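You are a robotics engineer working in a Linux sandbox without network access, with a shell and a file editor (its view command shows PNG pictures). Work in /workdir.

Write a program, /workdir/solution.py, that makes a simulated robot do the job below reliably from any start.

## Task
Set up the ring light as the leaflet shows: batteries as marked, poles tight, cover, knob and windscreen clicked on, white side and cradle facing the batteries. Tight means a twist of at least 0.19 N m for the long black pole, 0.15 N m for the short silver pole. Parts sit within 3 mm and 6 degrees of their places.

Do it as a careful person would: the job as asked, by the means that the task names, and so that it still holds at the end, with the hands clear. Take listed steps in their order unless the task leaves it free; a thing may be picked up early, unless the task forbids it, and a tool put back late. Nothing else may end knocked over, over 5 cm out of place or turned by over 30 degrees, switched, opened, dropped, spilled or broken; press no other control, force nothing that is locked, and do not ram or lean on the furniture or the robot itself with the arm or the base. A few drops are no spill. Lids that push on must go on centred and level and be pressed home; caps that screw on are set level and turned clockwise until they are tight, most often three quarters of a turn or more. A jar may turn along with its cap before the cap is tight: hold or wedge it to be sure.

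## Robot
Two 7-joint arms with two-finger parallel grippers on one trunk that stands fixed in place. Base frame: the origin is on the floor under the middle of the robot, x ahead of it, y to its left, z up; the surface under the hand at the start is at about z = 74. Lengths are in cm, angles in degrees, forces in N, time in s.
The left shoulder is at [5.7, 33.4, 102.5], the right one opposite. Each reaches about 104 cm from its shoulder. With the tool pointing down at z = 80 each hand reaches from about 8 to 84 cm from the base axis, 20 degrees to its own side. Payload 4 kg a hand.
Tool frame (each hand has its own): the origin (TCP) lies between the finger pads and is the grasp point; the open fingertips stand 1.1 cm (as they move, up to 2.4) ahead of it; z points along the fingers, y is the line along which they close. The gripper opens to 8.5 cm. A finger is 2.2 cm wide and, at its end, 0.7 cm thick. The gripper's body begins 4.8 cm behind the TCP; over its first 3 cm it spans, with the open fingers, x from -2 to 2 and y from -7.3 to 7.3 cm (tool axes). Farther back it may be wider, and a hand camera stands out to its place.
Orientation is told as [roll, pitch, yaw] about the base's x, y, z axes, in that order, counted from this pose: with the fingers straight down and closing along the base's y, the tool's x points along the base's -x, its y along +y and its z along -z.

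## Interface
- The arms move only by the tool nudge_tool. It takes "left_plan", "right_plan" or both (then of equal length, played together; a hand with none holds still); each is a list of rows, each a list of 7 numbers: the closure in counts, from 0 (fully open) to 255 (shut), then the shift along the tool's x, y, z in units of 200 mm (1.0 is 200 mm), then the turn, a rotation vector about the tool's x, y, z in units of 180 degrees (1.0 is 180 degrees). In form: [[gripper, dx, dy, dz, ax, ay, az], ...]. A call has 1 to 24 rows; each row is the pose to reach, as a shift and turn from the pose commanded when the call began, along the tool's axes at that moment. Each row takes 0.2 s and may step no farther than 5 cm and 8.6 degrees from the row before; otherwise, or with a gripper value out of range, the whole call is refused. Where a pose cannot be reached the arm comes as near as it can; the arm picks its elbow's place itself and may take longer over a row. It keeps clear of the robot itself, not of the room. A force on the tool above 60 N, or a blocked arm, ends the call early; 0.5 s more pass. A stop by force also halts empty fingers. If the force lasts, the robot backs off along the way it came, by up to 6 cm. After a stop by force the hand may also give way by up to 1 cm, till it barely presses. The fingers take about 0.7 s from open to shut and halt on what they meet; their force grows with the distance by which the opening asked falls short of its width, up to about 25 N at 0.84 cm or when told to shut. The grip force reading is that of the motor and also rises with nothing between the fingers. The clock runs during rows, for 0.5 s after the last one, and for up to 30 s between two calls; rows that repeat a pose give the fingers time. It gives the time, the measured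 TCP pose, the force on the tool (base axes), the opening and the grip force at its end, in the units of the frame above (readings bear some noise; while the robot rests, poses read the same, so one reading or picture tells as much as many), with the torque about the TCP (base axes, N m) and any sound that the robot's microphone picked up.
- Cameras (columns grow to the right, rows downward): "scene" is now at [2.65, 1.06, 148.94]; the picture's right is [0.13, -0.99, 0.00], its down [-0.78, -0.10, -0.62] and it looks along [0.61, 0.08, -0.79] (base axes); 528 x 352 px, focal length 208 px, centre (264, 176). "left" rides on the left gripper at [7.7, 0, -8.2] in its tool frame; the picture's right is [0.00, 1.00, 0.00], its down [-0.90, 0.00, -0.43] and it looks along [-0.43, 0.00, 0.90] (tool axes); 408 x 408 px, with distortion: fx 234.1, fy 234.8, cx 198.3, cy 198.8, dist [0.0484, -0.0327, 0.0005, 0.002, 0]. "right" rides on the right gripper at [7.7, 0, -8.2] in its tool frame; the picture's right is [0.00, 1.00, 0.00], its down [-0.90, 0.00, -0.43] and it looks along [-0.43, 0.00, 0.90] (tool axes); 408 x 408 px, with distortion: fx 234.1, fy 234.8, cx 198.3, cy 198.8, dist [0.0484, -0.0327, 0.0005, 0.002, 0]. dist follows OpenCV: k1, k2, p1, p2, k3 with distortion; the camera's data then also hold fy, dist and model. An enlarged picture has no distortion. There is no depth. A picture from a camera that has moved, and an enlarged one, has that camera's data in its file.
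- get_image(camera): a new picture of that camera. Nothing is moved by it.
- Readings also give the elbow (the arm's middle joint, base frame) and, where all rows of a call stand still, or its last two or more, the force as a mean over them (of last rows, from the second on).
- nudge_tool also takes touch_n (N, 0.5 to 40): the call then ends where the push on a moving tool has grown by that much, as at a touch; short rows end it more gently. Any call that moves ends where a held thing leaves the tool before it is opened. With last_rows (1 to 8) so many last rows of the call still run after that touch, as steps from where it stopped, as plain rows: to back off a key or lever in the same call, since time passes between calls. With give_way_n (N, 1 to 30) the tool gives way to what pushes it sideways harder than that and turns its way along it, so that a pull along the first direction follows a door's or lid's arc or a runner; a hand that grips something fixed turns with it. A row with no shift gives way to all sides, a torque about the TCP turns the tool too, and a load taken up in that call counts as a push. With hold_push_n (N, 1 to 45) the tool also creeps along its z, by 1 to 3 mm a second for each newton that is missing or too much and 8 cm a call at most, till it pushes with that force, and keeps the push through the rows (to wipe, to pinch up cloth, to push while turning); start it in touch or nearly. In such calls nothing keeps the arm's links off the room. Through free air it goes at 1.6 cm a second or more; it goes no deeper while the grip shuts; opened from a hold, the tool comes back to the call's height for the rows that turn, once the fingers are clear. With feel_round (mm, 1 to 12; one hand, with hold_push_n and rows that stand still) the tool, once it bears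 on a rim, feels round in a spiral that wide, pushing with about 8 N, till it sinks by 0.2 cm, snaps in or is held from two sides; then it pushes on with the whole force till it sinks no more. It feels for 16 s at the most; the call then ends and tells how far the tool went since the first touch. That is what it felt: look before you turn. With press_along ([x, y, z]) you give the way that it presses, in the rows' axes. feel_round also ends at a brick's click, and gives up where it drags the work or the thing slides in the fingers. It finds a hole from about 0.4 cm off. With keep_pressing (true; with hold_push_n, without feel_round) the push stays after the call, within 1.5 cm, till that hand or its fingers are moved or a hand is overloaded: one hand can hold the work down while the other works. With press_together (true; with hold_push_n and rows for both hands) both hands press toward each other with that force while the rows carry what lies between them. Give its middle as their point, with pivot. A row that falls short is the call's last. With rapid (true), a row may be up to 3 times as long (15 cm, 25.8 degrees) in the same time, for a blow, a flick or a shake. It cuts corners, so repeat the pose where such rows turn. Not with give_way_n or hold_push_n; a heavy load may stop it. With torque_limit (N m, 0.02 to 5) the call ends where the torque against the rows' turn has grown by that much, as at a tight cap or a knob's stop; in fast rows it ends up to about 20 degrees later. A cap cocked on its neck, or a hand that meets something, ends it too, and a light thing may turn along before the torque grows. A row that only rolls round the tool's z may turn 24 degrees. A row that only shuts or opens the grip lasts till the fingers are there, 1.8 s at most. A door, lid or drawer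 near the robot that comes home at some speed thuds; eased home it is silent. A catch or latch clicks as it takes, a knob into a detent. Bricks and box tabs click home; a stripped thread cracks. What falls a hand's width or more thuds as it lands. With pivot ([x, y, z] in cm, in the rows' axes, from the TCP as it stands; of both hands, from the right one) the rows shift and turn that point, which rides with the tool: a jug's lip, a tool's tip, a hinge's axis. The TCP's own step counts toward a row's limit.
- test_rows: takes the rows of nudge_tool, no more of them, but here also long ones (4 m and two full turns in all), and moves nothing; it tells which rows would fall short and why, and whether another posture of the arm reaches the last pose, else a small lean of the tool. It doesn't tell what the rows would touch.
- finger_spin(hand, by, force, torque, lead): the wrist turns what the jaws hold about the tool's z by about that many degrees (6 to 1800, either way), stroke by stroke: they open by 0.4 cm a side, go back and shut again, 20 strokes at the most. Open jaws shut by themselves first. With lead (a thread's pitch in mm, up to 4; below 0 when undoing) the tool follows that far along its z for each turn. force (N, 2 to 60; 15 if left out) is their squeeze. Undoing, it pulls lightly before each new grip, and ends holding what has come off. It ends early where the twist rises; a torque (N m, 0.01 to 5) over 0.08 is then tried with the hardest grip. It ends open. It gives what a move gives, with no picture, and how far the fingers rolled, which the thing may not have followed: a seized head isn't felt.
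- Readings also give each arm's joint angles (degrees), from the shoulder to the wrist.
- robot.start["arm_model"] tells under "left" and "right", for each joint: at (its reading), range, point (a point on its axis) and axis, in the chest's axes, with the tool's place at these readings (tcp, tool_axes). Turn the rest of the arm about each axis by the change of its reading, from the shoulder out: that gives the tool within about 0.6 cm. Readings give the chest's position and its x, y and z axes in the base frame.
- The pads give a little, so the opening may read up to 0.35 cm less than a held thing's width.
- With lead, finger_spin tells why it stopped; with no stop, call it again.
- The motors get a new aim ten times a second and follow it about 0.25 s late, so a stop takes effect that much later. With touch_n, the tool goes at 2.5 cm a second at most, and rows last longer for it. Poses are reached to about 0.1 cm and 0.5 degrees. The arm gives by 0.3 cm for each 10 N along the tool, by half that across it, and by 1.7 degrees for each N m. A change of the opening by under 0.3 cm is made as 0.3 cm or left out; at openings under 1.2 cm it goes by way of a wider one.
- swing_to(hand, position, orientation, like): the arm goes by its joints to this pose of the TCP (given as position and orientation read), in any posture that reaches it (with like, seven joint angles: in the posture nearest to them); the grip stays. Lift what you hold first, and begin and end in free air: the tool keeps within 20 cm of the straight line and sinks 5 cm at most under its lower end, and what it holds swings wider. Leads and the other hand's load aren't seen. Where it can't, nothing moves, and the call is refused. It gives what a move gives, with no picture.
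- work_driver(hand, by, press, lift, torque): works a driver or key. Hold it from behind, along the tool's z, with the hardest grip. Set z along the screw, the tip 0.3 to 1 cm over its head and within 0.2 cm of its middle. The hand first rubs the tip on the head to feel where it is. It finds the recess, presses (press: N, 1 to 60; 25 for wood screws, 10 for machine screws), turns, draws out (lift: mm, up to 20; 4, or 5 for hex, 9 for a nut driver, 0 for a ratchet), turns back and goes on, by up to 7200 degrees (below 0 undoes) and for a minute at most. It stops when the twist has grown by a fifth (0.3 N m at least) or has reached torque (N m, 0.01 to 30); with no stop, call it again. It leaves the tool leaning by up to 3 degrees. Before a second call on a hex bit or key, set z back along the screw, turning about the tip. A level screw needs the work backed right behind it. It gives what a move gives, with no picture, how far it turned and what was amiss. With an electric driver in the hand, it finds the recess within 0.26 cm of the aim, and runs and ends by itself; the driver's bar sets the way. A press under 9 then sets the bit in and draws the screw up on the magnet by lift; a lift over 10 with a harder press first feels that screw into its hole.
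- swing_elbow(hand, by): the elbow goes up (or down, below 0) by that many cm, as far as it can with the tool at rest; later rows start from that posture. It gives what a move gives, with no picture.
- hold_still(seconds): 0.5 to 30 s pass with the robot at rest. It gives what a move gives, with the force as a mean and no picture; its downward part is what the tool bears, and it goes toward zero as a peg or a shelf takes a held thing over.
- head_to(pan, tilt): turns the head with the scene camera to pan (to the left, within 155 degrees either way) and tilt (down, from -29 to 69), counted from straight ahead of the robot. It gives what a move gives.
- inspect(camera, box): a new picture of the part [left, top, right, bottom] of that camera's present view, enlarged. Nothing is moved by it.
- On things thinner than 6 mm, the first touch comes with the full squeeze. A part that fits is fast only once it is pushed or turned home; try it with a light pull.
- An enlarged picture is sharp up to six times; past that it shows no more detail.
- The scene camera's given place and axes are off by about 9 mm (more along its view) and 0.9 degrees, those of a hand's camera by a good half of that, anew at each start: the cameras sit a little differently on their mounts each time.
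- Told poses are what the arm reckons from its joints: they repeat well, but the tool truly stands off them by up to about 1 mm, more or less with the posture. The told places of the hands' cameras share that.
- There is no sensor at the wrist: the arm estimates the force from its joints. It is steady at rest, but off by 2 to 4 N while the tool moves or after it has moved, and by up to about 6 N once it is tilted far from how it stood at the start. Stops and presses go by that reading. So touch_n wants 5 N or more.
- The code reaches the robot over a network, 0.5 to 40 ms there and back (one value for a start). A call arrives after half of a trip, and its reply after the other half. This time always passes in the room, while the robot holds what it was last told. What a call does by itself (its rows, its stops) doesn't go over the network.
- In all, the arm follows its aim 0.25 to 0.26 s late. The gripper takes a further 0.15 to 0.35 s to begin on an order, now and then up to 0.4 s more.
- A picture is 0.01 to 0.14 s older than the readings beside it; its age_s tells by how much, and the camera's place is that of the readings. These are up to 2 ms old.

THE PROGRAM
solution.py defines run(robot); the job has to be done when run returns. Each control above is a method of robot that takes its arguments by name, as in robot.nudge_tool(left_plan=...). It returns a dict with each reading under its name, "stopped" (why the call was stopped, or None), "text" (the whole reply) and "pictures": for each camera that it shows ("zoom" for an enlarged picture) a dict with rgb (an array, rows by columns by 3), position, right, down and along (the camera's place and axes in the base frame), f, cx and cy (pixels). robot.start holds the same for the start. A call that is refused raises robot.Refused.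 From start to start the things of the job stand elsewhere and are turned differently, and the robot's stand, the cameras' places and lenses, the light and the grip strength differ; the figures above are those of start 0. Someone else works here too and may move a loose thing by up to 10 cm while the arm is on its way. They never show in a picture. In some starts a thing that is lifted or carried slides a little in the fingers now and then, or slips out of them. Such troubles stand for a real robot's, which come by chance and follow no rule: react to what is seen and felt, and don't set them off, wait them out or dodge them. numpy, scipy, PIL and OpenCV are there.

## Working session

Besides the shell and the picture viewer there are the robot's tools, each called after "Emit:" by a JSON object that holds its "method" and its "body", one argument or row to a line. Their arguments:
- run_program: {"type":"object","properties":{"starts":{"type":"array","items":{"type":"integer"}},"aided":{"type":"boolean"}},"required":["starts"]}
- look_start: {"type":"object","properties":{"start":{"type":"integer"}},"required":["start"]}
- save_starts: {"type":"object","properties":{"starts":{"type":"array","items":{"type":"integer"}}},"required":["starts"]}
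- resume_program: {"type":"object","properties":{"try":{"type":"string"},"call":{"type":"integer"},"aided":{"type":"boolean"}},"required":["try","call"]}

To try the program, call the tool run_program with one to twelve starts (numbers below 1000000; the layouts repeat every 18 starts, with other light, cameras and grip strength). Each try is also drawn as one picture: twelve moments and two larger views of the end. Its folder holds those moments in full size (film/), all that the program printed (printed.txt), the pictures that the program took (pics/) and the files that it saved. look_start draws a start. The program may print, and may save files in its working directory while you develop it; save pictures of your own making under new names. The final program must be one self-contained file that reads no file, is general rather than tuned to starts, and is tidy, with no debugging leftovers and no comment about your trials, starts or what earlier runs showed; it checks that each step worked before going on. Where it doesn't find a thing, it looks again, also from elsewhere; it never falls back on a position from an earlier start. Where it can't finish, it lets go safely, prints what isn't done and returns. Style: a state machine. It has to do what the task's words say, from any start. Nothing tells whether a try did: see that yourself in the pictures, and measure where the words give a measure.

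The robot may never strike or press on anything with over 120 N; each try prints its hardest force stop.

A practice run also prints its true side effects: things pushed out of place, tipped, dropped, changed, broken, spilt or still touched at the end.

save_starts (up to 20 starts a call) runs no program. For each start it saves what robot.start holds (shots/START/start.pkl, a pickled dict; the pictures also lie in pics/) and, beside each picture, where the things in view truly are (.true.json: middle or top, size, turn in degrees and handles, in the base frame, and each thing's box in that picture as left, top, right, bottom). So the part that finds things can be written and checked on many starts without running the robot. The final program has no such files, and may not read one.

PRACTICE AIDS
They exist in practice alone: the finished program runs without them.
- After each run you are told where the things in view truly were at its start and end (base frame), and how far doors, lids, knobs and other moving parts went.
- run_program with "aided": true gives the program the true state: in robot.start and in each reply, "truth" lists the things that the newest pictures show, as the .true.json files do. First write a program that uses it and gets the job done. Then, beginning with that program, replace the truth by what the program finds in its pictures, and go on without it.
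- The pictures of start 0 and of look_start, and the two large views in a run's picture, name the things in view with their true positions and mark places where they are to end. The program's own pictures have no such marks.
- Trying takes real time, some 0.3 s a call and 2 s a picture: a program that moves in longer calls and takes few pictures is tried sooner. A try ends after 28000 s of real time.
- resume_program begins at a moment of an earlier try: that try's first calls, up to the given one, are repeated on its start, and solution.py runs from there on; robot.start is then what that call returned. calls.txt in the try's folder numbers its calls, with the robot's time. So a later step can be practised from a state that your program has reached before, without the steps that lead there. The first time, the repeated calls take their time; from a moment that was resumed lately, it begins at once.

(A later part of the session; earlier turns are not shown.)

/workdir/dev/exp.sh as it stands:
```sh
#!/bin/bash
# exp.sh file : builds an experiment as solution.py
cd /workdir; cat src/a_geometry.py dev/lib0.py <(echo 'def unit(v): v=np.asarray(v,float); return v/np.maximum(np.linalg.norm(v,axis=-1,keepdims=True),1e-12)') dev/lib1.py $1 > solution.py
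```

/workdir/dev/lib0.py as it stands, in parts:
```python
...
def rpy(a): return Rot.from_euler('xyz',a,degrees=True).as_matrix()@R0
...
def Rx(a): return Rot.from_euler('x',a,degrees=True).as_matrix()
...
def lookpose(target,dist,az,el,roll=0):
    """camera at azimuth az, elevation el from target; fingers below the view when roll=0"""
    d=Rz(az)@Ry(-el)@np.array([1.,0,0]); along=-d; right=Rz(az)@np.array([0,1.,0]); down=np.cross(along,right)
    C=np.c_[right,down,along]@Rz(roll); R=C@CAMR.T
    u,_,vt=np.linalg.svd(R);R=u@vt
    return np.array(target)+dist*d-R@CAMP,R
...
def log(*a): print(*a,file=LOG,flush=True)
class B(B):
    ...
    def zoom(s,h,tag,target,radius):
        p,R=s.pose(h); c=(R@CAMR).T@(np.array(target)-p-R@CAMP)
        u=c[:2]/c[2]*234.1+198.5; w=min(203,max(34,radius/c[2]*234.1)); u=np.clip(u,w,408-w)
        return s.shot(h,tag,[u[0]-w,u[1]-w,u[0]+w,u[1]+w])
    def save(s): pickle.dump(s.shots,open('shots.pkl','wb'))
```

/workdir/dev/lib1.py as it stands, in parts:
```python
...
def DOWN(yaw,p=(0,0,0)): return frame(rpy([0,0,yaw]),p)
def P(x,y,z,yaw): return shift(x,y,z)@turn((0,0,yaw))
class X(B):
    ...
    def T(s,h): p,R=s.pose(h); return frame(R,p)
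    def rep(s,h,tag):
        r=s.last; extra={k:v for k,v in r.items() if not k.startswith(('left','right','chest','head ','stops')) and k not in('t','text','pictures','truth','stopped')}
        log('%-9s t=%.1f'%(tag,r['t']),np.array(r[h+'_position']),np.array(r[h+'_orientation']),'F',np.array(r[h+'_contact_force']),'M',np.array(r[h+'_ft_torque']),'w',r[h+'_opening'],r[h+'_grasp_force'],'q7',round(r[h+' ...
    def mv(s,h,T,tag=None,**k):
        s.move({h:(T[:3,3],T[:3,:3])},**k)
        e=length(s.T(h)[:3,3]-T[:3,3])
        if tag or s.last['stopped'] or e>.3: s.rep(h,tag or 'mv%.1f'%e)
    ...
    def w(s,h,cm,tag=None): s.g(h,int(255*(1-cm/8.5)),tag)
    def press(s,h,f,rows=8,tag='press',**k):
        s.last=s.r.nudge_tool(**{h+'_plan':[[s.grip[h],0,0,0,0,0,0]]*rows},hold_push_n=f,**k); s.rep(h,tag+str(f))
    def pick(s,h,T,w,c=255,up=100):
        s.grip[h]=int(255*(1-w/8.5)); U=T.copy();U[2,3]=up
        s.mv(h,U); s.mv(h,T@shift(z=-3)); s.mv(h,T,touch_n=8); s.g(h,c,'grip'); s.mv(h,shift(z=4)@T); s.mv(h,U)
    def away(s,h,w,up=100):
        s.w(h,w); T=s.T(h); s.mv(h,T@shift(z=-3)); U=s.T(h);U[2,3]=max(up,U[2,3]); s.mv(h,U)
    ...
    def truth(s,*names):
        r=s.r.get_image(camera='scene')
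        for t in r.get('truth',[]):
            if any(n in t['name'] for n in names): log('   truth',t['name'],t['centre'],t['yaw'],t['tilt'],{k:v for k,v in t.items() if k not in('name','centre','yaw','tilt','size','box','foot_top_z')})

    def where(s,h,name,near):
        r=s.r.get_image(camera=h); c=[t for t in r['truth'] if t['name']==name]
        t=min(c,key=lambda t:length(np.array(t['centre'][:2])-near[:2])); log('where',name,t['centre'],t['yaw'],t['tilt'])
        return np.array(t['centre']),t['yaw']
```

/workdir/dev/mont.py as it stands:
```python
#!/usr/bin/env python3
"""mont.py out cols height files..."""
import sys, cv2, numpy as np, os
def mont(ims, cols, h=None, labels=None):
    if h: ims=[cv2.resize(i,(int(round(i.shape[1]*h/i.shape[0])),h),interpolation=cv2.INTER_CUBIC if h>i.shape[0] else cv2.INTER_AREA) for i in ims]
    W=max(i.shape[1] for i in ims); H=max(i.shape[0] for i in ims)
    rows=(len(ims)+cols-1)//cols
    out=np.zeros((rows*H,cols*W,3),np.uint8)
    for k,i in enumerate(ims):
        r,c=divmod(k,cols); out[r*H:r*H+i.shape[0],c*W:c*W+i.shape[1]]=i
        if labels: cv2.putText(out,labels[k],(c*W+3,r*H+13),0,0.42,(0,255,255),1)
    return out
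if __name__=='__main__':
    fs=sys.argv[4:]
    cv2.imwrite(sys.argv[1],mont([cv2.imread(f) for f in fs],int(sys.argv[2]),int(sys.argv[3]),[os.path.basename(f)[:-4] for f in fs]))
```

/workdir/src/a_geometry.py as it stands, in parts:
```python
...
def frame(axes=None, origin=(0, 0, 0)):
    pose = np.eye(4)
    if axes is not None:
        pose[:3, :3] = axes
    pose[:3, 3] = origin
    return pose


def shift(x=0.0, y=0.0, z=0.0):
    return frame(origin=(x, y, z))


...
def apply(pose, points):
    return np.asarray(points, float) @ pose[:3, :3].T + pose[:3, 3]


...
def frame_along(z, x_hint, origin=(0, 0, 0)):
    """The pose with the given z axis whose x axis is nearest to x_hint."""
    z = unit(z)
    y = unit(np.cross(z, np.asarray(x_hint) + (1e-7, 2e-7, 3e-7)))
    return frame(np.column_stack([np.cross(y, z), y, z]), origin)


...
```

```bash
cd /workdir && cat runs/010*/log.txt | cut -c1-230; python dev/mont.py v/a.png 6 260 runs/010*/pics/*zoom.png
```

```text
swing left 5.9 12.9 [ 10.  19.   0.  78.  -0.  84. -90.] [ 11.  19.   1.  78.  -0.  84. -90.] [-0.02 -0.02 -0.05] None
swing right 6.3 13.3 [  18.   13.   -0.   81.    0.   85. -108.] [  17.   13.   -1.   81.    0.   86. -108.] [-0.01 -0.01  0.03] None
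mv3.2     t=30.4 [ 48.66 -10.99 103.58] [-41.8  64.6 147.6] F [ 0.3  1.3 -0.3] M [-0.34 -0.25 -0.11] w 8.53 0.0 q7 -176  
look      t=31.1 [ 48.76 -10.86 103.36] [-40.8  64.9 148.5] F [-0.3  0.3  0.6] M [-0.24 -0.12 -0.01] w 8.53 0.1 q7 -175  
where battery [63.8, 23.2, 75.8] 78.0 18
grip      t=40.0 [63.77 23.25 77.73] [   0.2   -0.1 -102.1] F [0.2 1.  0.7] M [ 0.15 -0.01  0.23] w 1.4 41.4 q7 -84  
touch     t=48.8 [63.52 -0.52 78.44] [ 0.1  0.1 90.2] F [ 1.1  0.3 -3.9] M [0.2  0.06 0.15] w 1.4 41.8 q7 47 row 1 (left hand): the force on the tool changed by as much as was asked; the commanded pose now lies on the r {'stopped 
press8    t=50.9 [63.53 -0.53 78.21] [-0.2  0.1 90.2] F [-0.6  3.7  8. ] M [0.2  0.28 0.2 ] w 1.4 42.2 q7 47  {'heard': 'snap'}
pull      t=51.8 [63.53 -0.53 78.21] [-0.2  0.1 90.2] F [0.9 2.6 3.8] M [0.17 0.23 0.22] w 1.4 41.7 q7 47  
pull      t=52.7 [63.53 -0.53 78.21] [-0.1  0.  90.2] F [3.7 1.5 1.7] M [0.18 0.19 0.2 ] w 1.4 41.8 q7 47  
pull      t=53.6 [63.51 -0.53 78.22] [-0.1  0.1 90.1] F [ 5.   0.7 -2.1] M [0.12 0.15 0.16] w 1.4 41.9 q7 47  
pull      t=54.5 [63.46 -0.51 78.31] [ 0.   0.1 90.1] F [ 4.5 -0.1 -5.4] M [ 0.11 -0.03  0.16] w 1.4 42.1 q7 47  
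pull      t=55.4 [63.46 -0.55 78.62] [ 0.1  0.1 90.1] F [ 4.7 -0.2 -5.6] M [0.14 0.17 0.11] w 1.4 42.4 q7 47  
press8    t=58.3 [63.5  -0.51 78.21] [-0.2  0.  90.2] F [0.2 2.3 7.8] M [0.27 0.12 0.16] w 1.4 41.5 q7 47  
mv0.5     t=60.7 [63.46 -0.48 80.68] [-0.3  0.  90.2] F [0.6 1.7 0.6] M [-0.19  0.15  0.29] w 2.04 0.0 q7 47  
   truth battery [63.5, -0.5, 76.3] -90.0 21 {}
   truth battery [49.7, 32.0, 74.7] 108.0 144 {}
   truth battery [54.5, 22.1, 75.8] -165.0 18 {}
   truth battery cover [60.2, 13.8, 76.7] -55.0 0 {}
   truth battery parts board [63.3, 22.2, 74.9] -86.0 0 {}
where battery [49.7, 32.0, 74.7] 108.0 144
grip      t=71.1 [49.67 32.03 76.79] [ -0.1  -0.1 107.7] F [1.1 1.6 4.2] M [-0.26 -0.06  0.2 ] w 1.36 42.2 q7 47  
touch     t=79.4 [57.5  -0.86 79.47] [ -0.2   0.  -89.7] F [1.  2.  1.1] M [0.02 0.25 0.1 ] w 1.36 41.4 q7 -117 row 1 (left hand): the force on the tool changed by as much as was asked; the commanded pose now lies on the r {'stopp
press8    t=81.5 [57.49 -0.85 79.45] [  0.   -0.3 -89.7] F [0.4 3.3 7.9] M [-0.04  0.33  0.08] w 1.36 41.5 q7 -116  
mv0.5     t=83.8 [57.48 -0.77 82.  ] [ -0.1  -0.2 -89.7] F [ 0.8  0.6 -1.5] M [0.21 0.05 0.15] w 2.04 0.0 q7 -117  
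   truth battery [63.5, -0.5, 76.3] -90.0 21 {}
   truth battery [57.5, -0.5, 76.9] -88.0 140 {}
   truth battery [54.5, 22.1, 75.8] -165.0 18 {}
   truth battery cover [60.2, 13.8, 76.7] -55.0 0 {}
   truth battery parts board [63.3, 22.2, 74.9] -86.0 0 {}
where battery [54.5, 22.1, 75.8] -165.0 18
mv0.5     t=91.9 [56.31 22.56 78.23] [   0.     0.  -164.8] F [0.5 1.3 1.4] M [0.01 0.11 0.31] w 3.04 0.2 q7 -30 row 1 (left hand): the force on the tool changed by as much as was asked; the commanded pose now lies on the r {'stop
grip      t=93.2 [56.47 22.56 78.79] [   0.1    0.2 -164.8] F [0.5 2.1 9.4] M [0.   0.09 0.29] w 0.0 32.1 q7 -30  
mv0.6     t=94.0 [56.1  22.64 81.15] [   0.    -0.3 -165.3] F [1.1 0.3 0.1] M [0.32 0.18 0.19] w 0.0 34.4 q7 -30 row 1 (left hand): the held thing left the tool; the commanded pose is now the measured one {'stopped in row 1 (left 
where battery [54.2, 22.0, 75.8] -165.0 18
mv0.5     t=102.4 [54.23 21.94 78.24] [  -0.1   -0.2 -165.2] F [0.2 1.5 1.7] M [-0.2  -0.11  0.09] w 3.0 0.3 q7 -31 row 1 (left hand): the force on the tool changed by as much as was asked; the commanded pose now lies on the r {'s
grip      t=103.7 [54.34 21.89 78.81] [   0.1    0.1 -165.2] F [ 0.1  2.2 10. ] M [-0.29 -0.18  0.2 ] w 0.0 32.0 q7 -31  
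mv0.7     t=104.5 [54.04 22.08 81.11] [   0.1    0.  -164.7] F [ 1.3  1.7 -0.9] M [ 0.03 -0.05  0.21] w 0.0 33.0 q7 -31 row 1 (left hand): the held thing left the tool; the commanded pose is now the measured one {'stopped in row 1
touch     t=112.9 [60.77 -0.45 78.01] [  0.    0.2 -89.7] F [1.1 2.1 0.9] M [-0.14  0.17  0.38] w 0.0 33.6 q7 -114  
press8    t=115.0 [60.79 -0.45 77.98] [  0.1   0.1 -89.7] F [-1.7  3.5  7. ] M [-0.08  0.16  0.39] w 0.0 32.0 q7 -114  
mv0.4     t=117.4 [60.74 -0.5  80.62] [  0.1   0.1 -89.7] F [ 1.2  2.1 -0.2] M [-0.16  0.25  0.13] w 2.0 0.0 q7 -115  
   truth battery [63.5, -0.5, 76.3] -89.0 21 {}
   truth battery [57.5, -0.5, 76.9] -88.0 140 {}
   truth battery [54.2, 21.8, 75.8] -165.0 18 {}
   truth battery cover [60.1, 13.8, 76.7] -55.0 0 {}
   truth battery parts board [63.1, 22.2, 74.9] -86.0 0 {}
where battery cover [60.1, 13.8, 76.7] -55.0 0
grip      t=126.8 [60.09 13.83 79.62] [   0.2    0.1 -145.1] F [ 0.7  0.6 -0.5] M [-0.03 -0.05 -0.03] w 1.2 42.2 q7 -52  
touch     t=140.8 [60.49 -0.49 80.24] [   0.1    0.2 -179.9] F [-0.1  1.9  1.8] M [-0.17  0.03  0.14] w 1.2 41.4 q7 -34 row 1 (left hand): the force on the tool changed by as much as was asked; the commanded pose now lies on the r
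press4    t=142.9 [60.47 -0.5  80.24] [   0.1    0.3 -179.9] F [1.1 2.  3.7] M [-0.16  0.    0.11] w 1.2 41.3 q7 -34  
press8    t=145.1 [60.48 -0.52 80.23] [   0.1    0.3 -179.9] F [-0.1  2.6  7.1] M [-0.09  0.    0.13] w 1.2 42.0 q7 -34  
press12   t=147.2 [60.51 -0.54 80.22] [   0.2    0.3 -179.9] F [-1.6  2.8 12.5] M [-0.06  0.07  0.13] w 1.2 41.7 q7 -34  
press16   t=149.2 [60.54 -0.53 80.23] [   0.2    0.3 -179.9] F [-2.5  3.5 15.2] M [-0.06  0.1   0.13] w 1.2 41.5 q7 -34  
press22   t=151.4 [60.54 -0.5  80.14] [   0.2    0.2 -179.9] F [-4.9  7.1 22.4] M [-0.03  0.42  0.1 ] w 1.2 41.5 q7 -34  {'heard': 'snap'}
mv1.5     t=153.7 [60.4  -0.54 81.61] [  -0.1   -0.1 -179.9] F [-0.5  1.4  0.1] M [-0.05 -0.08  0.13] w 3.08 0.2 q7 -34  
   truth battery cover [60.5, -0.5, 77.2] -90.0 0 {}
where dimmer knob [57.3, 36.0, 75.4] -114.0 35
grip      t=163.8 [57.11 37.06 76.96] [  3.4 -34.7 -91.7] F [1.6 0.9 1.3] M [ 0.18  0.33 -0.04] w 2.37 41.7 q7 -38  
touch     t=179.1 [58.97 -7.5  78.8 ] [  0.    0.2 179.9] F [0.8 0.7 1.3] M [0.07 0.2  0.19] w 2.37 42.1 q7 -40 row 1 (left hand): the force on the tool changed by as much as was asked; the commanded pose now lies on the r {'stopp
press4    t=181.2 [58.98 -7.53 78.79] [  0.1   0.3 179.9] F [1.1 1.  3.3] M [0.06 0.2  0.18] w 2.37 41.5 q7 -40  
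press8    t=183.3 [58.99 -7.54 78.78] [  0.1   0.3 179.9] F [-0.9  2.8  8.7] M [0.09 0.2  0.19] w 2.37 41.7 q7 -40  
press12   t=185.4 [58.99 -7.54 78.77] [  0.1   0.3 179.9] F [-2.   3.7 11.5] M [0.1  0.2  0.19] w 2.37 42.1 q7 -40  
press16   t=187.5 [58.99 -7.54 78.75] [  0.1   0.4 179.9] F [-3.6  4.7 15.6] M [0.16 0.21 0.2 ] w 2.37 42.0 q7 -40  
press22   t=189.6 [59.   -7.49 78.67] [  0.1   0.2 179.9] F [-7.5  7.2 23.4] M [0.28 0.34 0.24] w 2.37 41.9 q7 -40  {'heard': 'snap'}
mv1.6     t=191.9 [58.93 -7.51 80.08] [  0.1   0.1 179.9] F [ 1.1  1.3 -0.9] M [0.15 0.18 0.12] w 4.05 0.0 q7 -40  
   truth dimmer knob [59.0, -7.5, 76.8] 160.0 0 {}
where crossbar [69.6, 22.6, 76.3] -86.0 0
grip      t=202.5 [69.5  22.73 77.67] [  0.1   0.1 -86.1] F [0.  1.2 1. ] M [0.08 0.04 0.13] w 2.8 41.3 q7 -96  
mv0.5     t=219.0 [68.61 -2.79 86.47] [  0.2  -0.1 -94. ] F [-0.1 -0.2 -0.2] M [0.23 0.03 0.27] w 2.8 42.2 q7 -116  
touch     t=221.8 [68.97 -2.95 81.16] [  0.2   0.1 -90. ] F [3.2 1.9 2.5] M [0.19 0.29 0.34] w 2.8 41.6 q7 -118  
press4    t=223.9 [68.98 -2.95 81.16] [  0.1   0.1 -90. ] F [1.2 2.7 4.7] M [0.22 0.3  0.34] w 2.8 42.0 q7 -118  
press8    t=226.0 [68.98 -2.95 81.16] [  0.2   0.1 -90. ] F [0.4 3.4 7.8] M [0.24 0.35 0.33] w 2.8 42.3 q7 -118  
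press16   t=228.1 [68.97 -2.95 81.16] [  0.4   0.1 -90. ] F [-0.2  4.5 15.5] M [0.33 0.46 0.34] w 2.8 42.2 q7 -118  
mv1.1     t=231.5 [68.92 -3.05 83.05] [ -0.1   0.1 -90. ] F [-0.2  2.8 -0.4] M [-0.1  -0.02  0.06] w 4.48 0.0 q7 -119  
mv9.1     t=233.5 [68.73 -2.88 85.94] [  0.4  -0.1 -90. ] F [-0.5  0.5 -0.1] M [ 0.13 -0.22  0.12] w 4.48 0.1 q7 -119  
   truth ring light foot [63.5, -3.0, 77.8] -90.0 0 {}
   truth crossbar [69.0, -3.1, 79.8] -90.0 0 {}
```

View /workdir/v/a.png

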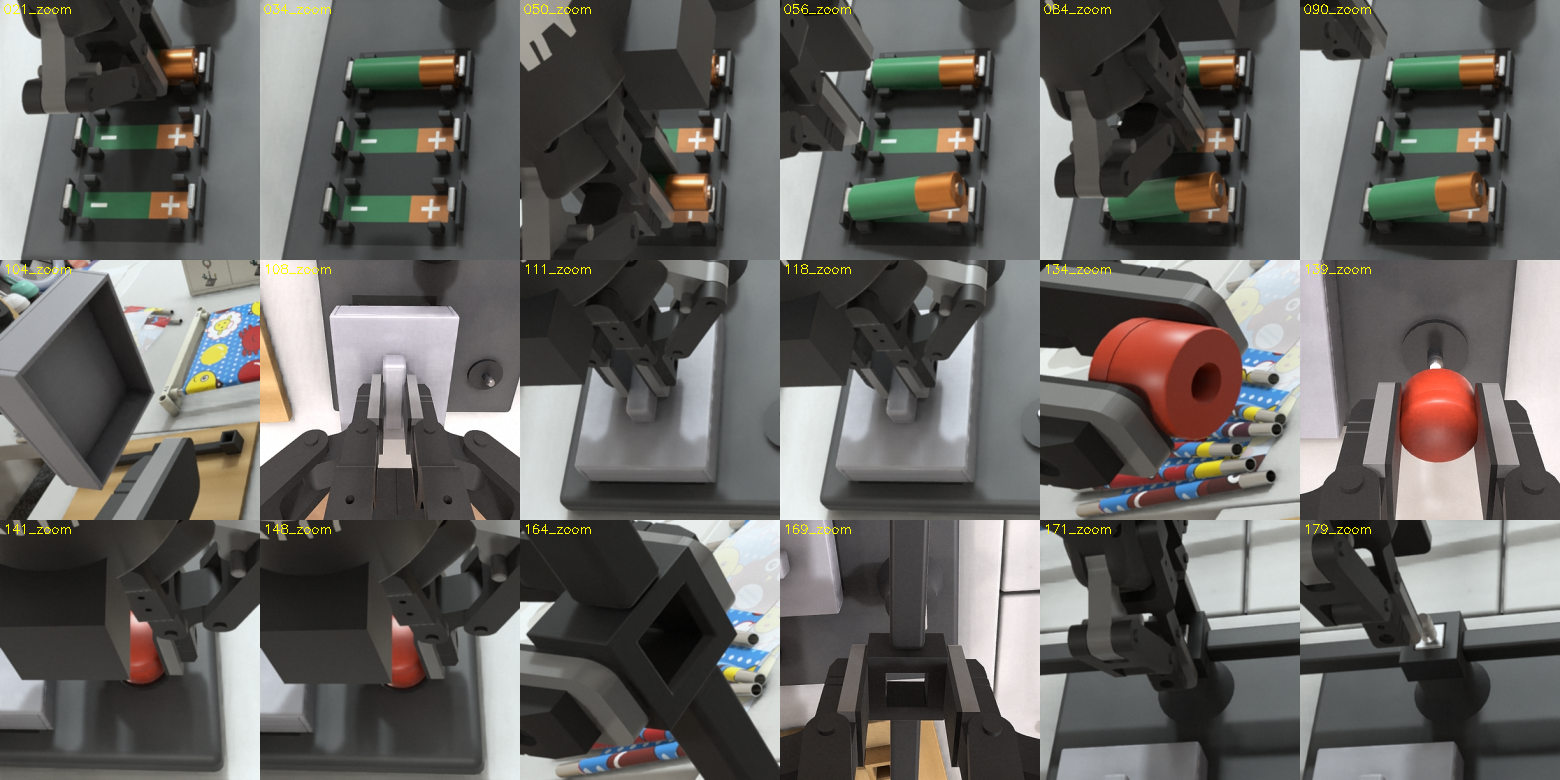

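```bash
cd /workdir && tail -3 runs/010*/calls.txt && sed -i "s/k.startswith(('left','right','chest','head ','stops'))/k.startswith(('left','right','chest','head ','stop'))/" dev/lib1.py && cat > dev/e3.py <<'E'
def run(robot):
    b=X(robot); F=P(63.5,-3,74,-90); L='left';R='right'
    b.mv(R,DOWN(150,[48,-22,105])); b.mv(L,DOWN(-90,[66,0,86])); b.mv(L,DOWN(-90,[55,15,100]))
    p,Rr=lookpose([69,-3,84],26,110,15); b.mv(L,frame(Rr,p+[0,0,10])); b.mv(L,frame(Rr,p),'look')
    def see(t,z,r=4): b.zoom(L,t,(69,-3,z),r)
    b.mv(R,DOWN(150,[50,-19.6,92])); c,yaw=b.where(R,'long black pole',(50,-20))
    b.pick(R,DOWN(180,[c[0],c[1],75.1+6.4]),4.5,up=97)
    b.mv(R,frame(Rx(60)@rpy([0,0,120]),[62,-8,102])); b.zoom(L,'under',apply(b.T(R),(0,0,6.4)),2)
    G=DOWN(270,apply(F,(0,5.5,6.3+6.4))); b.mv(R,DOWN(180,[60,-8,97])); b.mv(R,shift(z=4)@G,'above'); b.zoom(R,'own',(69,-3,83),4)
    b.mv(R,G,'touch',touch_n=6); see('touch',82); b.press(R,6); see('pressed',82)
    for i in range(4):
        b.last=robot.nudge_tool(right_plan=[[255,0,0,0,0,0,k*15/180] for k in range(1,4)],hold_push_n=6,torque_limit=.3); b.rep(R,'roll')
    see('rolled',82); b.truth('black','foot')
    for i in range(2):
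        b.last=robot.finger_spin(hand=R,by=720,force=40,torque=.25,lead=1.25); b.rep(R,'spin'); log(b.last['text'].split('head pan')[1]); see('spun',82); b.truth('black','foot')
    b.save()
E
dev/exp.sh dev/e3.py
```

```text
153 233.5 s inspect
154 233.5 s get_image
155 236.8 s nudge_tool
```

Emit:
{"method": "resume_program", "body": {
  "try": "010_start3",
  "call": 155,
  "aided": true
}}

```text
start 3: the program ran to its end; ended at 371 s after 34 calls; force stops 0; side effects: none; picture: runs/011_start3/film.png
truly, at the start (base frame, cm): ring light foot middle [63.5, -3.0, 77.8], turned -90.0 degrees; crossbar middle [69.8, 22.6, 76.3], turned -86.0 degrees; small light ring middle [68.6, -30.4, 84.4], turned -81.0 degrees; phone cradle middle [57.6, -36.7, 79.6], turned -81.0 degrees; microphone middle [62.9, -17.5, 79.3], turned 156.0 degrees; battery middle [63.8, 23.2, 75.8], turned 78.0 degrees; battery middle [49.7, 32.0, 74.7], turned 108.0 degrees; battery middle [54.5, 22.1, 75.8], turned -165.0 degrees; battery cover middle [60.2, 13.8, 76.7], turned -55.0 degrees; dimmer knob middle [57.2, 36.0, 75.4], turned -114.0 degrees; long black pole middle [50.0, -19.6, 79.3], turned 13.0 degrees; short silver pole middle [56.5, -20.3, 78.6], turned 40.0 degrees; foam windscreen middle [63.8, -40.5, 77.0], turned -89.0 degrees; battery parts board middle [63.3, 22.2, 74.9], turned -86.0 degrees; ring parts board middle [61.7, -28.4, 75.5], turned -81.0 degrees; side panel tube middle [76.2, 47.7, 74.5], turned -85.0 degrees
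truly, at the end (base frame, cm): ring light foot middle [63.5, -3.0, 77.8], turned -90.0 degrees; crossbar middle [69.0, -3.1, 79.8], turned -90.0 degrees; small light ring middle [68.6, -30.4, 84.4], turned -81.0 degrees; phone cradle middle [57.6, -36.7, 79.6], turned -81.0 degrees; microphone middle [62.9, -17.5, 79.3], turned 156.0 degrees; battery middle [63.5, -0.5, 76.3], turned -89.0 degrees; battery middle [57.5, -0.5, 76.5], turned -89.0 degrees; battery middle [54.2, 21.8, 75.8], turned -165.0 degrees; battery cover middle [60.5, -0.5, 77.2], turned -90.0 degrees; dimmer knob middle [59.0, -7.5, 76.8], turned 160.0 degrees; long black pole middle [69.0, -3.0, 84.4], turned 89.0 degrees; short silver pole middle [56.5, -20.3, 78.6], turned 40.0 degrees; foam windscreen middle [63.8, -40.5, 77.0], turned -89.0 degrees; battery parts board middle [63.1, 22.2, 74.9], turned -86.0 degrees; A-marked shoe rack shelf middle [91.5, 5.5, 75.9], turned 5.0 degrees; ring parts board middle [61.7, -28.4, 75.5], turned -81.0 degrees
```

```bash
cd /workdir && cat runs/011*/log.txt | cut -c1-330; python dev/mont.py v/a.png 7 220 runs/011*/pics/*zoom.png
```

```text
look      t=252.2 [63.63 11.69 84.61] [-180.    79.3  -69.9] F [-1.2  0.8  3.3] M [0.48 0.33 0.15] w 8.48 0.1 q7 -12  
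where long black pole [50.0, -19.6, 79.3] 13.0 0
grip      t=258.9 [ 50.08 -19.55  81.54] [ -0.1   0.2 179.8] F [-0.5  0.  -0.4] M [-0.14 -0.04 -0.01] w 2.44 41.9 q7 -44  
above     t=269.2 [68.95 -2.95 90.7 ] [  0.3   0.2 -90.2] F [ 2.  -0.8  0.2] M [-0.12  0.27 -0.02] w 2.44 42.0 q7 56  
touch     t=271.5 [69.02 -2.9  86.99] [ -0.1   0.3 -90.3] F [0.3 2.2 1.9] M [-0.04  0.12  0.03] w 2.44 41.8 q7 55 row 1 (right hand): the force on the tool changed by as much as was asked; the commanded pose now lies on the  
press6    t=273.7 [69.02 -2.9  86.99] [ -0.1   0.4 -90.4] F [-0.7  2.1  5.5] M [-0.07  0.18  0.02] w 2.44 42.4 q7 55  
roll      t=275.4 [69.09 -2.92 86.97] [  -0.2    0.1 -135.2] F [0.7 0.6 3.3] M [0.34 0.11 0.11] w 2.44 41.5 q7 12  
roll      t=277.0 [69.13 -3.04 86.97] [  -0.2    0.  -180. ] F [0.5 0.3 6.4] M [-0.25  0.13 -0.02] w 2.44 41.4 q7 -32  
roll      t=278.7 [69.11 -3.11 86.96] [ -0.1  -0.2 135.1] F [ 0.6 -0.9  5. ] M [0.26 0.21 0.03] w 2.44 41.5 q7 -75  
roll      t=280.4 [69.   -3.17 86.91] [ 0.1 -0.2 90. ] F [-4.3 -2.3  5.2] M [-0.13 -0.19 -0.11] w 2.44 41.9 q7 -119  
   truth ring light foot [63.5, -3.0, 77.8] -90.0 0 {}
   truth long black pole [69.0, -3.0, 84.7] -77.0 0 {}
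spin      t=342.5 [68.9  -2.98 86.79] [ 0.1 -0.7 89.7] F [ 0.3 -1.   0.1] M [-0.02  0.03 -0.03] w 3.6 0.2 q7 -113  {'fingers rolled': 720.0, 'strokes': 5}
, tilt: [1.9, 50.6]
fingers rolled: 720.0
strokes: 5
   truth ring light foot [63.5, -3.0, 77.8] -90.0 0 {}
   truth long black pole [69.0, -3.0, 84.5] -76.0 0 {}
spin      t=370.6 [69.02 -3.07 86.79] [ -0.8   0.6 134.8] F [ 1.1 -0.6 -0.1] M [0.09 0.23 0.08] w 3.6 0.0 q7 -69 the twist at the wrist rose to the torque asked for {'fingers rolled': 181.0, 'strokes': 3}
, tilt: [1.9, 50.6]
fingers rolled: 181.0
strokes: 3
stopped: the twist at the wrist rose to the torque asked for
   truth ring light foot [63.5, -3.0, 77.8] -90.0 0 {}
   truth long black pole [69.0, -3.0, 84.4] 89.0 0 {}
```

View /workdir/v/a.png

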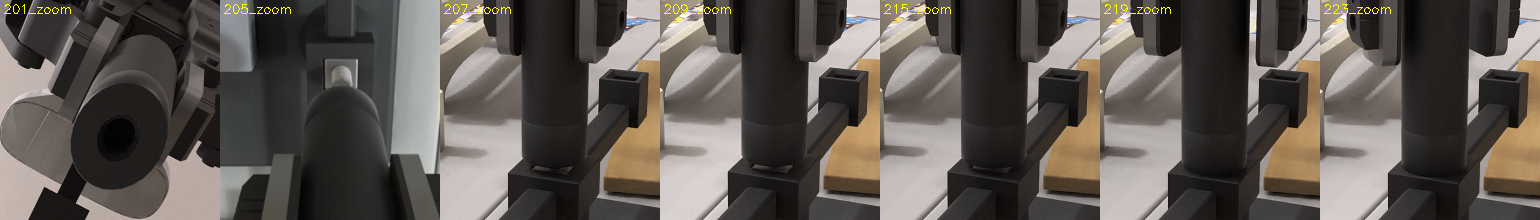

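```bash
cd /workdir && tail -1 runs/011*/calls.txt && cat > dev/e4.py <<'E'
def run(robot):
    b=X(robot); F=P(63.5,-3,74,-90); L='left';R='right'
    b.grip[R]=120
    def see(t,c,r=4): b.zoom(L,t,c,r)
    b.mv(R,DOWN(135,[69,-3,92])); b.mv(R,DOWN(150,[56,-20,94])); c,yaw=b.where(R,'short silver pole',(56,-20))
    b.pick(R,DOWN(180,[c[0],c[1],75.1+3.3]),4.5,up=97)
    G=DOWN(250,apply(F,(0,5.5,13.2+3.3))); b.mv(R,DOWN(180,[60,-8,97])); b.mv(R,shift(y=-3,z=2)@G); b.mv(R,shift(z=2)@G,'above')
    b.mv(R,G,'touch',touch_n=6); see('touch',(69,-3,89)); b.press(R,6)
    b.last=robot.finger_spin(hand=R,by=1500,force=15,torque=.25,lead=1.25); b.rep(R,'spin'); b.truth('pole','foot')
    b.w(R,5); b.mv(R,shift(z=1)@b.T(R)); T=b.T(R); b.mv(R,T@shift(x=-5 if T[0,0]>0 else 5)); b.mv(R,DOWN(120,[57,-20,100]))
    # microphone first (right socket)
    c,yaw=b.where(R,'microphone',(63,-17)); b.pick(R,DOWN(yaw,[c[0],c[1],75.1+5.6]),4,up=97)
    G=DOWN(90,apply(F,(10.5,5.5,4.6+5.6))); G=DOWN(180,G[:3,3]); b.mv(R,shift(y=-5,z=8)@G); b.mv(R,shift(z=4)@G,'above'); b.mv(R,G,'touch',touch_n=6)
    for f in(5,12,22): b.press(R,f)
    b.away(R,3.2,97); b.truth('micro','foot')
    b.mv(R,DOWN(150,[58,-25,102]));b.mv(R,DOWN(150,[62,-40,100])); c,yaw=b.where(R,'foam windscreen',(64,-40)); b.pick(R,DOWN(180,[c[0],c[1],75.1+3.2]),5,160,up=102)
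    G=DOWN(180,apply(F,(10.5,5.5,4.6+6.1+3.2))); b.mv(R,DOWN(180,[62,-16,102])); b.mv(R,shift(z=4.5)@G,'above'); b.mv(R,G,'touch',touch_n=6)
    b.mv(L,shift(x=-8,z=3)@b.T(L)); see('wind',(69,-13.5,86))
    for f in(4,8,12,16,22): b.press(R,f); b.truth('wind','foot') if f in(4,12,22) else 0
    see('wind',(69,-13.5,86)); b.away(R,4.5,97); b.truth('wind','micro','foot');see('wind',(69,-13.5,86))
    b.save()
E
dev/exp.sh dev/e4.py
```

```text
189 370.6 s get_image
```

Emit:
{"method": "resume_program", "body": {
  "try": "011_start3",
  "call": 189,
  "aided": true
}}

```text
start 3: the program ran to its end; ended at 519 s after 66 calls; force stops 0; side effects: none; picture: runs/012_start3/film.png
truly, at the start (base frame, cm): ring light foot middle [63.5, -3.0, 77.8], turned -90.0 degrees; crossbar middle [69.8, 22.6, 76.3], turned -86.0 degrees; small light ring middle [68.6, -30.4, 84.4], turned -81.0 degrees; phone cradle middle [57.6, -36.7, 79.6], turned -81.0 degrees; microphone middle [62.9, -17.5, 79.3], turned 156.0 degrees; battery middle [63.8, 23.2, 75.8], turned 78.0 degrees; battery middle [49.7, 32.0, 74.7], turned 108.0 degrees; battery middle [54.5, 22.1, 75.8], turned -165.0 degrees; battery cover middle [60.2, 13.8, 76.7], turned -55.0 degrees; dimmer knob middle [57.2, 36.0, 75.4], turned -114.0 degrees; long black pole middle [50.0, -19.6, 79.3], turned 13.0 degrees; short silver pole middle [56.5, -20.3, 78.6], turned 40.0 degrees; foam windscreen middle [63.8, -40.5, 77.0], turned -89.0 degrees; battery parts board middle [63.3, 22.2, 74.9], turned -86.0 degrees; ring parts board middle [61.7, -28.4, 75.5], turned -81.0 degrees; side panel tube middle [76.2, 47.7, 74.5], turned -85.0 degrees
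truly, at the end (base frame, cm): ring light foot middle [63.5, -3.0, 77.8], turned -90.0 degrees; crossbar middle [69.0, -3.1, 79.8], turned -89.0 degrees; small light ring middle [68.6, -30.4, 84.4], turned -81.0 degrees; phone cradle middle [57.6, -36.7, 79.6], turned -81.0 degrees; microphone middle [69.1, -13.5, 83.2], turned -179.0 degrees; battery cover middle [60.5, -0.5, 77.2], turned -90.0 degrees; dimmer knob middle [59.0, -7.5, 76.8], turned 160.0 degrees; long black pole middle [69.0, -3.0, 84.4], turned 90.0 degrees; short silver pole middle [69.0, -3.0, 90.8], turned -90.0 degrees; foam windscreen middle [69.1, -13.5, 87.1], turned -89.0 degrees; battery parts board middle [63.1, 22.2, 74.9], turned -86.0 degrees; ring parts board middle [61.7, -28.4, 75.5], turned -81.0 degrees; A-marked shoe rack shelf middle [91.5, 5.5, 75.9], turned 5.0 degrees; side panel tube middle [76.2, 47.7, 74.5], turned -85.0 degrees
```

```bash
cd /workdir && cat runs/012*/log.txt | cut -c1-230; python dev/mont.py v/a.png 7 300 runs/012*/pics/*zoom.png
```

```text
where short silver pole [56.5, -20.3, 78.6] 40.0 0
grip      t=381.1 [ 56.42 -20.33  78.41] [  0.1   0.1 179.9] F [ 0.1 -1.8  1.2] M [ 0.29  0.31 -0.11] w 2.6 41.4 q7 -18  
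above     t=389.1 [69.03 -2.96 92.59] [  -0.1    0.  -109.8] F [ 0.9 -0.6  0.4] M [0.03 0.11 0.01] w 2.6 41.9 q7 43  
touch     t=390.8 [68.98 -3.11 90.87] [  -0.1   -0.1 -109.8] F [ 0.7 -0.7  1.5] M [-0.12  0.16 -0.02] w 2.6 41.5 q7 42 row 1 (right hand): the force on the tool changed by as much as was asked; the commanded pose now lies on the  
press6    t=392.9 [68.98 -3.1  90.86] [   0.    -0.1 -109.8] F [-0.5 -3.   5.3] M [-0.14  0.22  0.  ] w 2.6 41.9 q7 42  
spin      t=457.1 [69.03 -3.03 90.59] [ 0.6 -0.1 49.9] F [ 0.2 -1.5  0.4] M [ 0.03  0.01 -0.07] w 3.88 0.1 q7 -153  {'fingers rolled': 920.0, 'strokes': 6}
   truth ring light foot [63.5, -3.0, 77.8] -90.0 0 {}
   truth long black pole [69.0, -3.0, 84.4] 89.0 0 {}
   truth short silver pole [69.0, -3.0, 90.8] -91.0 0 {}
where microphone [62.9, -17.5, 79.3] 156.0 0
grip      t=468.1 [ 62.86 -17.51  80.6 ] [ -0.2   0.4 156. ] F [ 2.2 -1.9  1.3] M [0.24 0.36 0.01] w 2.09 42.0 q7 -45  
above     t=472.1 [ 69.06 -13.5   88.19] [   0.2    0.  -179.8] F [ 2.1 -2.2  1.2] M [ 0.21  0.5  -0.23] w 2.09 41.4 q7 -22  
touch     t=474.2 [ 68.92 -13.49  84.54] [  0.1  -0.1 179.7] F [-0.8 -1.6  5.7] M [ 0.11  0.17 -0.22] w 2.09 42.1 q7 -23  
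press5    t=476.3 [ 68.96 -13.48  84.54] [  0.1  -0.1 179.7] F [-0.2 -1.3  4.3] M [ 0.1   0.15 -0.2 ] w 2.09 41.9 q7 -23  
press12   t=478.4 [ 68.99 -13.49  84.52] [  0.1   0.2 179.7] F [-1.4 -1.8 11.6] M [ 0.02  0.19 -0.21] w 2.09 42.0 q7 -23  
press22   t=480.5 [ 69.06 -13.5   84.5 ] [  0.    0.3 179.8] F [-4.9 -3.3 21.8] M [ 0.    0.34 -0.17] w 2.09 41.9 q7 -23  
mv1.5     t=482.9 [ 68.96 -13.48  85.94] [  0.1  -0.2 179.8] F [ 1.6 -2.1 -0.7] M [ 0.07  0.12 -0.13] w 3.23 0.0 q7 -23  
   truth ring light foot [63.5, -3.0, 77.8] -90.0 0 {}
   truth microphone [69.1, -13.5, 83.2] -180.0 0 {}
where foam windscreen [63.8, -40.5, 77.0] -89.0 0
grip      t=494.3 [ 63.75 -40.52  78.36] [  -0.2   -0.1 -179.9] F [ 1.  -0.6  0.5] M [ 0.07  0.12 -0.01] w 3.21 1.2 q7 0  
above     t=500.8 [ 68.99 -13.5   92.58] [   0.1   -0.2 -179.8] F [ 1.7 -0.3  1.7] M [-0.12  0.23 -0.09] w 3.21 2.0 q7 -21  
touch     t=503.3 [ 68.99 -13.49  88.41] [  0.1   0.4 179.6] F [ 1.5 -1.1  3.4] M [ 0.04  0.1  -0.1 ] w 3.51 20.5 q7 -22 row 2 (right hand): the force on the tool changed by as much as was asked; the commanded pose now lies on the
press4    t=506.5 [ 68.98 -13.47  88.41] [  0.1   0.5 179.6] F [ 1.2 -0.5  4.8] M [-0.07  0.1  -0.1 ] w 3.51 20.7 q7 -22  
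   truth ring light foot [63.5, -3.0, 77.8] -90.0 0 {}
   truth foam windscreen [69.1, -13.5, 87.1] -90.0 0 {}
press8    t=508.6 [ 69.   -13.47  88.4 ] [  0.1   0.5 179.6] F [ 0.3 -0.8  8.3] M [-0.09  0.19 -0.1 ] w 3.51 20.3 q7 -22  
press12   t=510.7 [ 69.1  -13.51  88.41] [  0.    0.7 179.6] F [-0.4 -1.1 12.1] M [-0.09  0.13 -0.08] w 3.51 20.7 q7 -22  
   truth ring light foot [63.5, -3.0, 77.8] -90.0 0 {}
   truth foam windscreen [69.2, -13.5, 87.1] -90.0 0 {}
press16   t=512.9 [ 69.12 -13.51  88.4 ] [  0.    0.9 179.6] F [-0.7 -1.4 15.7] M [-0.12  0.15 -0.08] w 3.51 21.2 q7 -22  
press22   t=515.0 [ 69.28 -13.49  88.3 ] [ -0.1   1.3 179.6] F [-0.3 -2.7 20.9] M [ 0.02  0.02 -0.1 ] w 3.51 21.5 q7 -22  
   truth ring light foot [63.5, -3.0, 77.8] -90.0 0 {}
   truth foam windscreen [69.4, -13.5, 87.1] -90.0 2 {}
mv1.5     t=517.8 [ 69.   -13.39  89.75] [  0.    0.3 179.6] F [ 0.1 -2.  -0.5] M [ 0.13  0.11 -0.1 ] w 4.56 0.1 q7 -22  
   truth ring light foot [63.5, -3.0, 77.8] -90.0 0 {}
   truth microphone [69.1, -13.5, 83.2] -179.0 0 {}
   truth foam windscreen [69.1, -13.5, 87.1] -89.0 0 {}
```

View /workdir/v/a.png

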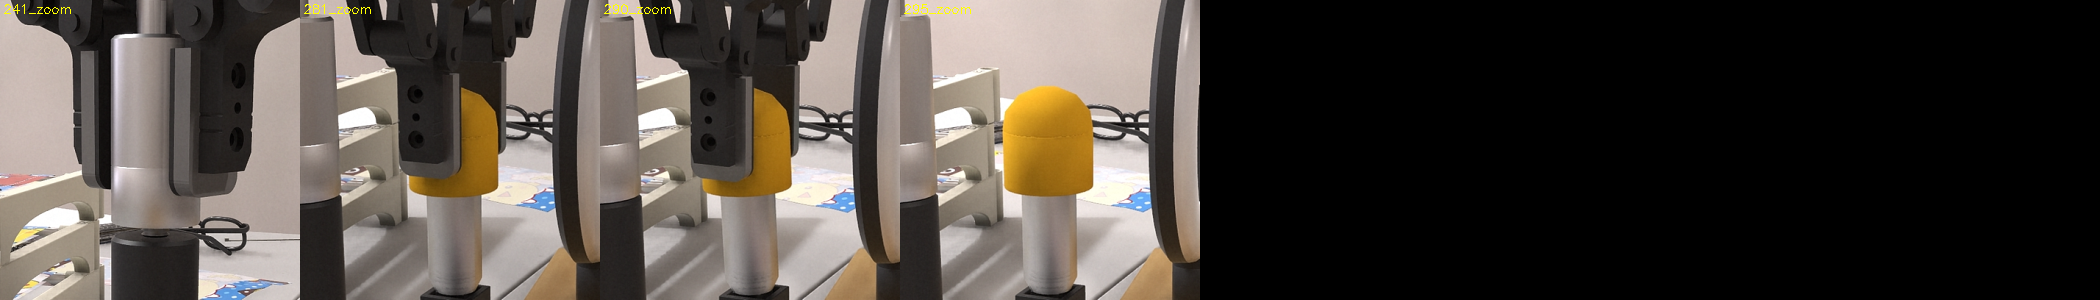

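```bash
cd /workdir && tail -9 runs/012*/calls.txt; sed -i "s/'head ','stop'))/'head ','stops','stopped in'))/" dev/lib1.py; grep -n spin runs/012*/calls.txt; cat > dev/e5.py <<'E'
def run(robot):
    b=X(robot); F=P(63.5,-3,74,-90); L='left';R='right'
    b.grip[R]=160
    def see(t,c,r=4): b.zoom(L,t,c,r)
    for f in(24,26,28,31,35,40,45): b.press(R,f,5); b.truth('wind','foot')
    b.away(R,4.5,97); b.truth('wind','micro','foot')
    b.mv(R,DOWN(150,[60,-20,105]))
    b.mv(L,DOWN(-90,[55,20,105]))
    # ring by its side, tool tilted 45
    Rg=P(68.6,-30.4,75.1,-81); a=np.radians(45); d=np.array([np.cos(a),0,np.sin(a)])
    g=frame_along(-d,[0,0,1],np.array([0,0,10.6])+8.0*d)
    T=Rg@g; b.grip[R]=100; b.mv(R,shift(x=-5,z=8)@T,'pre'); b.mv(R,T@shift(z=-5)); b.mv(R,T,touch_n=8); b.g(R,255,'grip'); b.mv(R,shift(z=4)@T,'lift'); b.mv(R,shift(x=-4,z=21)@T)
    G=F@shift(0,5.5,18.2)@g; b.mv(R,shift(z=3.5)@G,'above'); b.zoom(R,'own',(69,-3,96),9); b.mv(R,G,'touch',touch_n=6); b.press(R,8,press_along=list(map(float,-b.T(R)[2,:3])));b.press(R,16,press_along=list(map(float,-b.T(R)[2,:3])))
    b.w(R,4.5); b.mv(R,b.T(R)@shift(z=-6),'back'); b.truth('ring'); b.mv(R,DOWN(120,[56,-30,105]))
    b.save()
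E
dev/exp.sh dev/e5.py
```

```text
247 512.9 s nudge_tool
248 515.0 s nudge_tool
249 515.0 s get_image
250 515.0 s inspect
251 517.0 s nudge_tool
252 517.8 s nudge_tool
253 518.7 s nudge_tool
254 518.7 s get_image
255 518.7 s inspect
184:184 342.5 s finger_spin
187:187 370.6 s finger_spin
205:205 457.1 s finger_spin
```

Emit:
{"method": "resume_program", "body": {
  "try": "012_start3",
  "call": 248,
  "aided": true
}}

```text
start 3: the program ran to its end; ended at 567 s after 35 calls; force stops 0; side effects: none; picture: runs/013_start3/film.png
truly, at the start (base frame, cm): ring light foot middle [63.5, -3.0, 77.8], turned -90.0 degrees; crossbar middle [69.8, 22.6, 76.3], turned -86.0 degrees; small light ring middle [68.6, -30.4, 84.4], turned -81.0 degrees; phone cradle middle [57.6, -36.7, 79.6], turned -81.0 degrees; microphone middle [62.9, -17.5, 79.3], turned 156.0 degrees; battery middle [63.8, 23.2, 75.8], turned 78.0 degrees; battery middle [49.7, 32.0, 74.7], turned 108.0 degrees; battery middle [54.5, 22.1, 75.8], turned -165.0 degrees; battery cover middle [60.2, 13.8, 76.7], turned -55.0 degrees; dimmer knob middle [57.2, 36.0, 75.4], turned -114.0 degrees; long black pole middle [50.0, -19.6, 79.3], turned 13.0 degrees; short silver pole middle [56.5, -20.3, 78.6], turned 40.0 degrees; foam windscreen middle [63.8, -40.5, 77.0], turned -89.0 degrees; battery parts board middle [63.3, 22.2, 74.9], turned -86.0 degrees; ring parts board middle [61.7, -28.4, 75.5], turned -81.0 degrees; side panel tube middle [76.2, 47.7, 74.5], turned -85.0 degrees
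truly, at the end (base frame, cm): ring light foot middle [63.5, -3.0, 77.8], turned -90.0 degrees; crossbar middle [69.0, -3.0, 79.8], turned -88.0 degrees; small light ring middle [69.0, -3.0, 101.6], turned -90.0 degrees; phone cradle middle [57.6, -36.7, 79.6], turned -81.0 degrees; microphone middle [69.3, -13.5, 83.2], turned -178.0 degrees; battery middle [54.2, 21.8, 75.8], turned -165.0 degrees; battery cover middle [60.5, -0.5, 77.2], turned -90.0 degrees; dimmer knob middle [59.0, -7.5, 76.8], turned 160.0 degrees; long black pole middle [69.0, -3.0, 84.4], turned 91.0 degrees; short silver pole middle [69.0, -3.0, 90.8], turned -90.0 degrees; foam windscreen middle [69.3, -13.5, 87.1], turned -87.0 degrees; ring parts board middle [61.7, -28.4, 75.5], turned -81.0 degrees; battery parts board middle [63.1, 22.2, 74.9], turned -86.0 degrees
```

```bash
cd /workdir && cat runs/013*/log.txt | grep -v "foot \[63.5, -3.0, 77.8\] -90.0 0" | cut -c1-200
```

```text
press24   t=516.5 [ 69.32 -13.49  87.86] [ -0.1   1.4 179.5] F [ 0.4 -2.2 21.3] M [-0.01  0.04 -0.1 ] w 3.51 21.3 q7 -22  
   truth foam windscreen [69.4, -13.5, 87.1] -89.0 2 {}
press26   t=518.0 [ 69.34 -13.48  87.26] [ -0.1   1.4 179.5] F [-0.2 -3.5 22.1] M [ 0.14  0.01 -0.03] w 3.51 21.5 q7 -22  
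   truth foam windscreen [69.4, -13.5, 87.1] -89.0 2 {}
press28   t=519.5 [ 69.37 -13.52  86.78] [ -0.1   1.5 179.5] F [-1.  -3.3 24.1] M [ 0.05  0.05 -0.06] w 3.51 19.7 q7 -22  
   truth foam windscreen [69.4, -13.5, 87.1] -89.0 1 {}
press31   t=521.2 [ 69.41 -13.5   85.38] [ -0.2   1.4 179.9] F [ 1.3 -2.6 21.1] M [-0.13  0.32  0.02] w 3.49 18.1 q7 -22  
   truth foam windscreen [69.3, -13.5, 87.1] -88.0 0 {}
press35   t=523.3 [ 69.51 -13.35  84.28] [ -0.8   1.4 179.7] F [-3.7 -2.8 32.3] M [0.05 0.36 0.03] w 3.77 24.0 q7 -22  
   truth foam windscreen [69.3, -13.4, 87.1] -88.0 1 {}
press40   t=524.8 [ 69.57 -13.34  84.25] [ -0.9   1.6 179.6] F [-4.9 -3.9 39.5] M [0.05 0.4  0.04] w 3.84 26.2 q7 -22  
   truth foam windscreen [69.4, -13.3, 87.1] -87.0 2 {}
press45   t=526.3 [ 69.68 -13.42  84.09] [ -0.4   1.9 179.6] F [-6.6 -5.5 44.9] M [0.02 0.34 0.03] w 3.96 35.0 q7 -22  
   truth foam windscreen [69.5, -13.4, 87.1] -87.0 1 {}
mv3.0     t=529.7 [ 69.26 -13.5   84.16] [ -0.2   0.7 179.9] F [ 1.9 -1.8  7.3] M [0.14 0.48 0.03] w 4.48 0.0 q7 -22  
mv0.6     t=531.6 [ 69.15 -13.4   96.38] [ -0.2   0.2 179.8] F [ 0.1 -2.3  0.8] M [0.19 0.06 0.2 ] w 4.48 0.0 q7 -20  
   truth microphone [69.3, -13.5, 83.2] -178.0 0 {}
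   truth foam windscreen [69.3, -13.5, 87.1] -87.0 0 {}
pre       t=542.8 [ 64.49 -35.93  99.33] [  0.4  45.1 -80.7] F [ 1.8 -2.3  0. ] M [0.07 0.39 0.03] w 5.19 0.0 q7 103  
mv1.6     t=544.1 [ 68.95 -38.76  95.76] [  0.2  45.  -80.9] F [ 0.4 -1.7  0.4] M [-0.23  0.21  0.2 ] w 5.19 0.0 q7 105  
grip      t=548.0 [ 69.43 -35.99  91.39] [ -0.1  45.1 -81.1] F [ 1.8 -1.8  1.1] M [0.   0.1  0.12] w 2.09 41.5 q7 106  
lift      t=548.9 [ 69.55 -36.03  95.41] [  0.  45. -81.] F [ 2.  -2.  -1.6] M [-0.13  0.23  0.13] w 2.09 41.8 q7 103  
mv7.7     t=550.3 [ 67.09 -35.9  104.84] [ -0.1  45.  -81.1] F [ 1.7 -3.1 -1.5] M [0.19 0.3  0.16] w 2.09 42.0 q7 97  
above     t=553.0 [ 68.99  -8.79 111.91] [  0.4  45.  -89.7] F [ 1.6 -1.6 -0.9] M [0.1  0.23 0.12] w 2.09 42.1 q7 69  
touch     t=555.7 [ 69.01  -8.59 108.61] [  0.   44.8 -89.9] F [-0.6 -3.4  0.4] M [-0.07  0.32  0.26] w 2.09 41.3 q7 71  
press8    t=557.8 [ 69.03  -8.67 108.56] [  0.   45.1 -89.9] F [-1.4 -5.3  7.6] M [-0.01  0.49  0.3 ] w 2.09 42.2 q7 71  
press16   t=559.9 [ 69.04  -8.72 108.51] [  0.2  45.5 -89.8] F [-1.6 -6.5 15.1] M [0.11 0.65 0.36] w 2.09 42.0 q7 71  
back      t=562.4 [ 69.06 -12.74 111.59] [ -0.2  44.9 -90.3] F [ 0.8 -3.   1.7] M [ 0.05  0.11 -0.05] w 4.52 0.0 q7 72  
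   truth small light ring [69.0, -3.0, 101.6] -90.0 0 {}
   truth ring parts board [61.7, -28.4, 75.5] -81.0 0 {}
```

```bash
cd /workdir && grep -h -o "^[a-z0-9.]* *t=[0-9.]*\|{.*}" runs/012*/log.txt runs/010*/log.txt | grep -B1 "{" | grep -v "^--" | paste - - | cut -c1-200 | grep -i "heard\|roll"; sed -i 's/(r\[.stopped.\] or ..).replace(.stopped in row.,.row.)\[:110\],extra or ..)/extra or "",(r["stopped"] or "").replace("stopped in row","row")[:110])/' dev/lib1.py; grep -n "extra or" dev/lib1.py | cut -c200-420
```

```text
spin      t=457.1	{'fingers rolled': 920.0, 'strokes': 6}
touch     t=503.3	{'heard': 'snap'}
{'heard': 'snap'}	mv0.5     t=60.7
{'heard': 'snap'}	mv1.5     t=153.7
{'heard': 'snap'}	mv1.6     t=191.9
force'],'q7',round(r[h+'_joint angles'][6]),extra or "",(r["stopped"] or "").replace("stopped in row","row")[:110])
```

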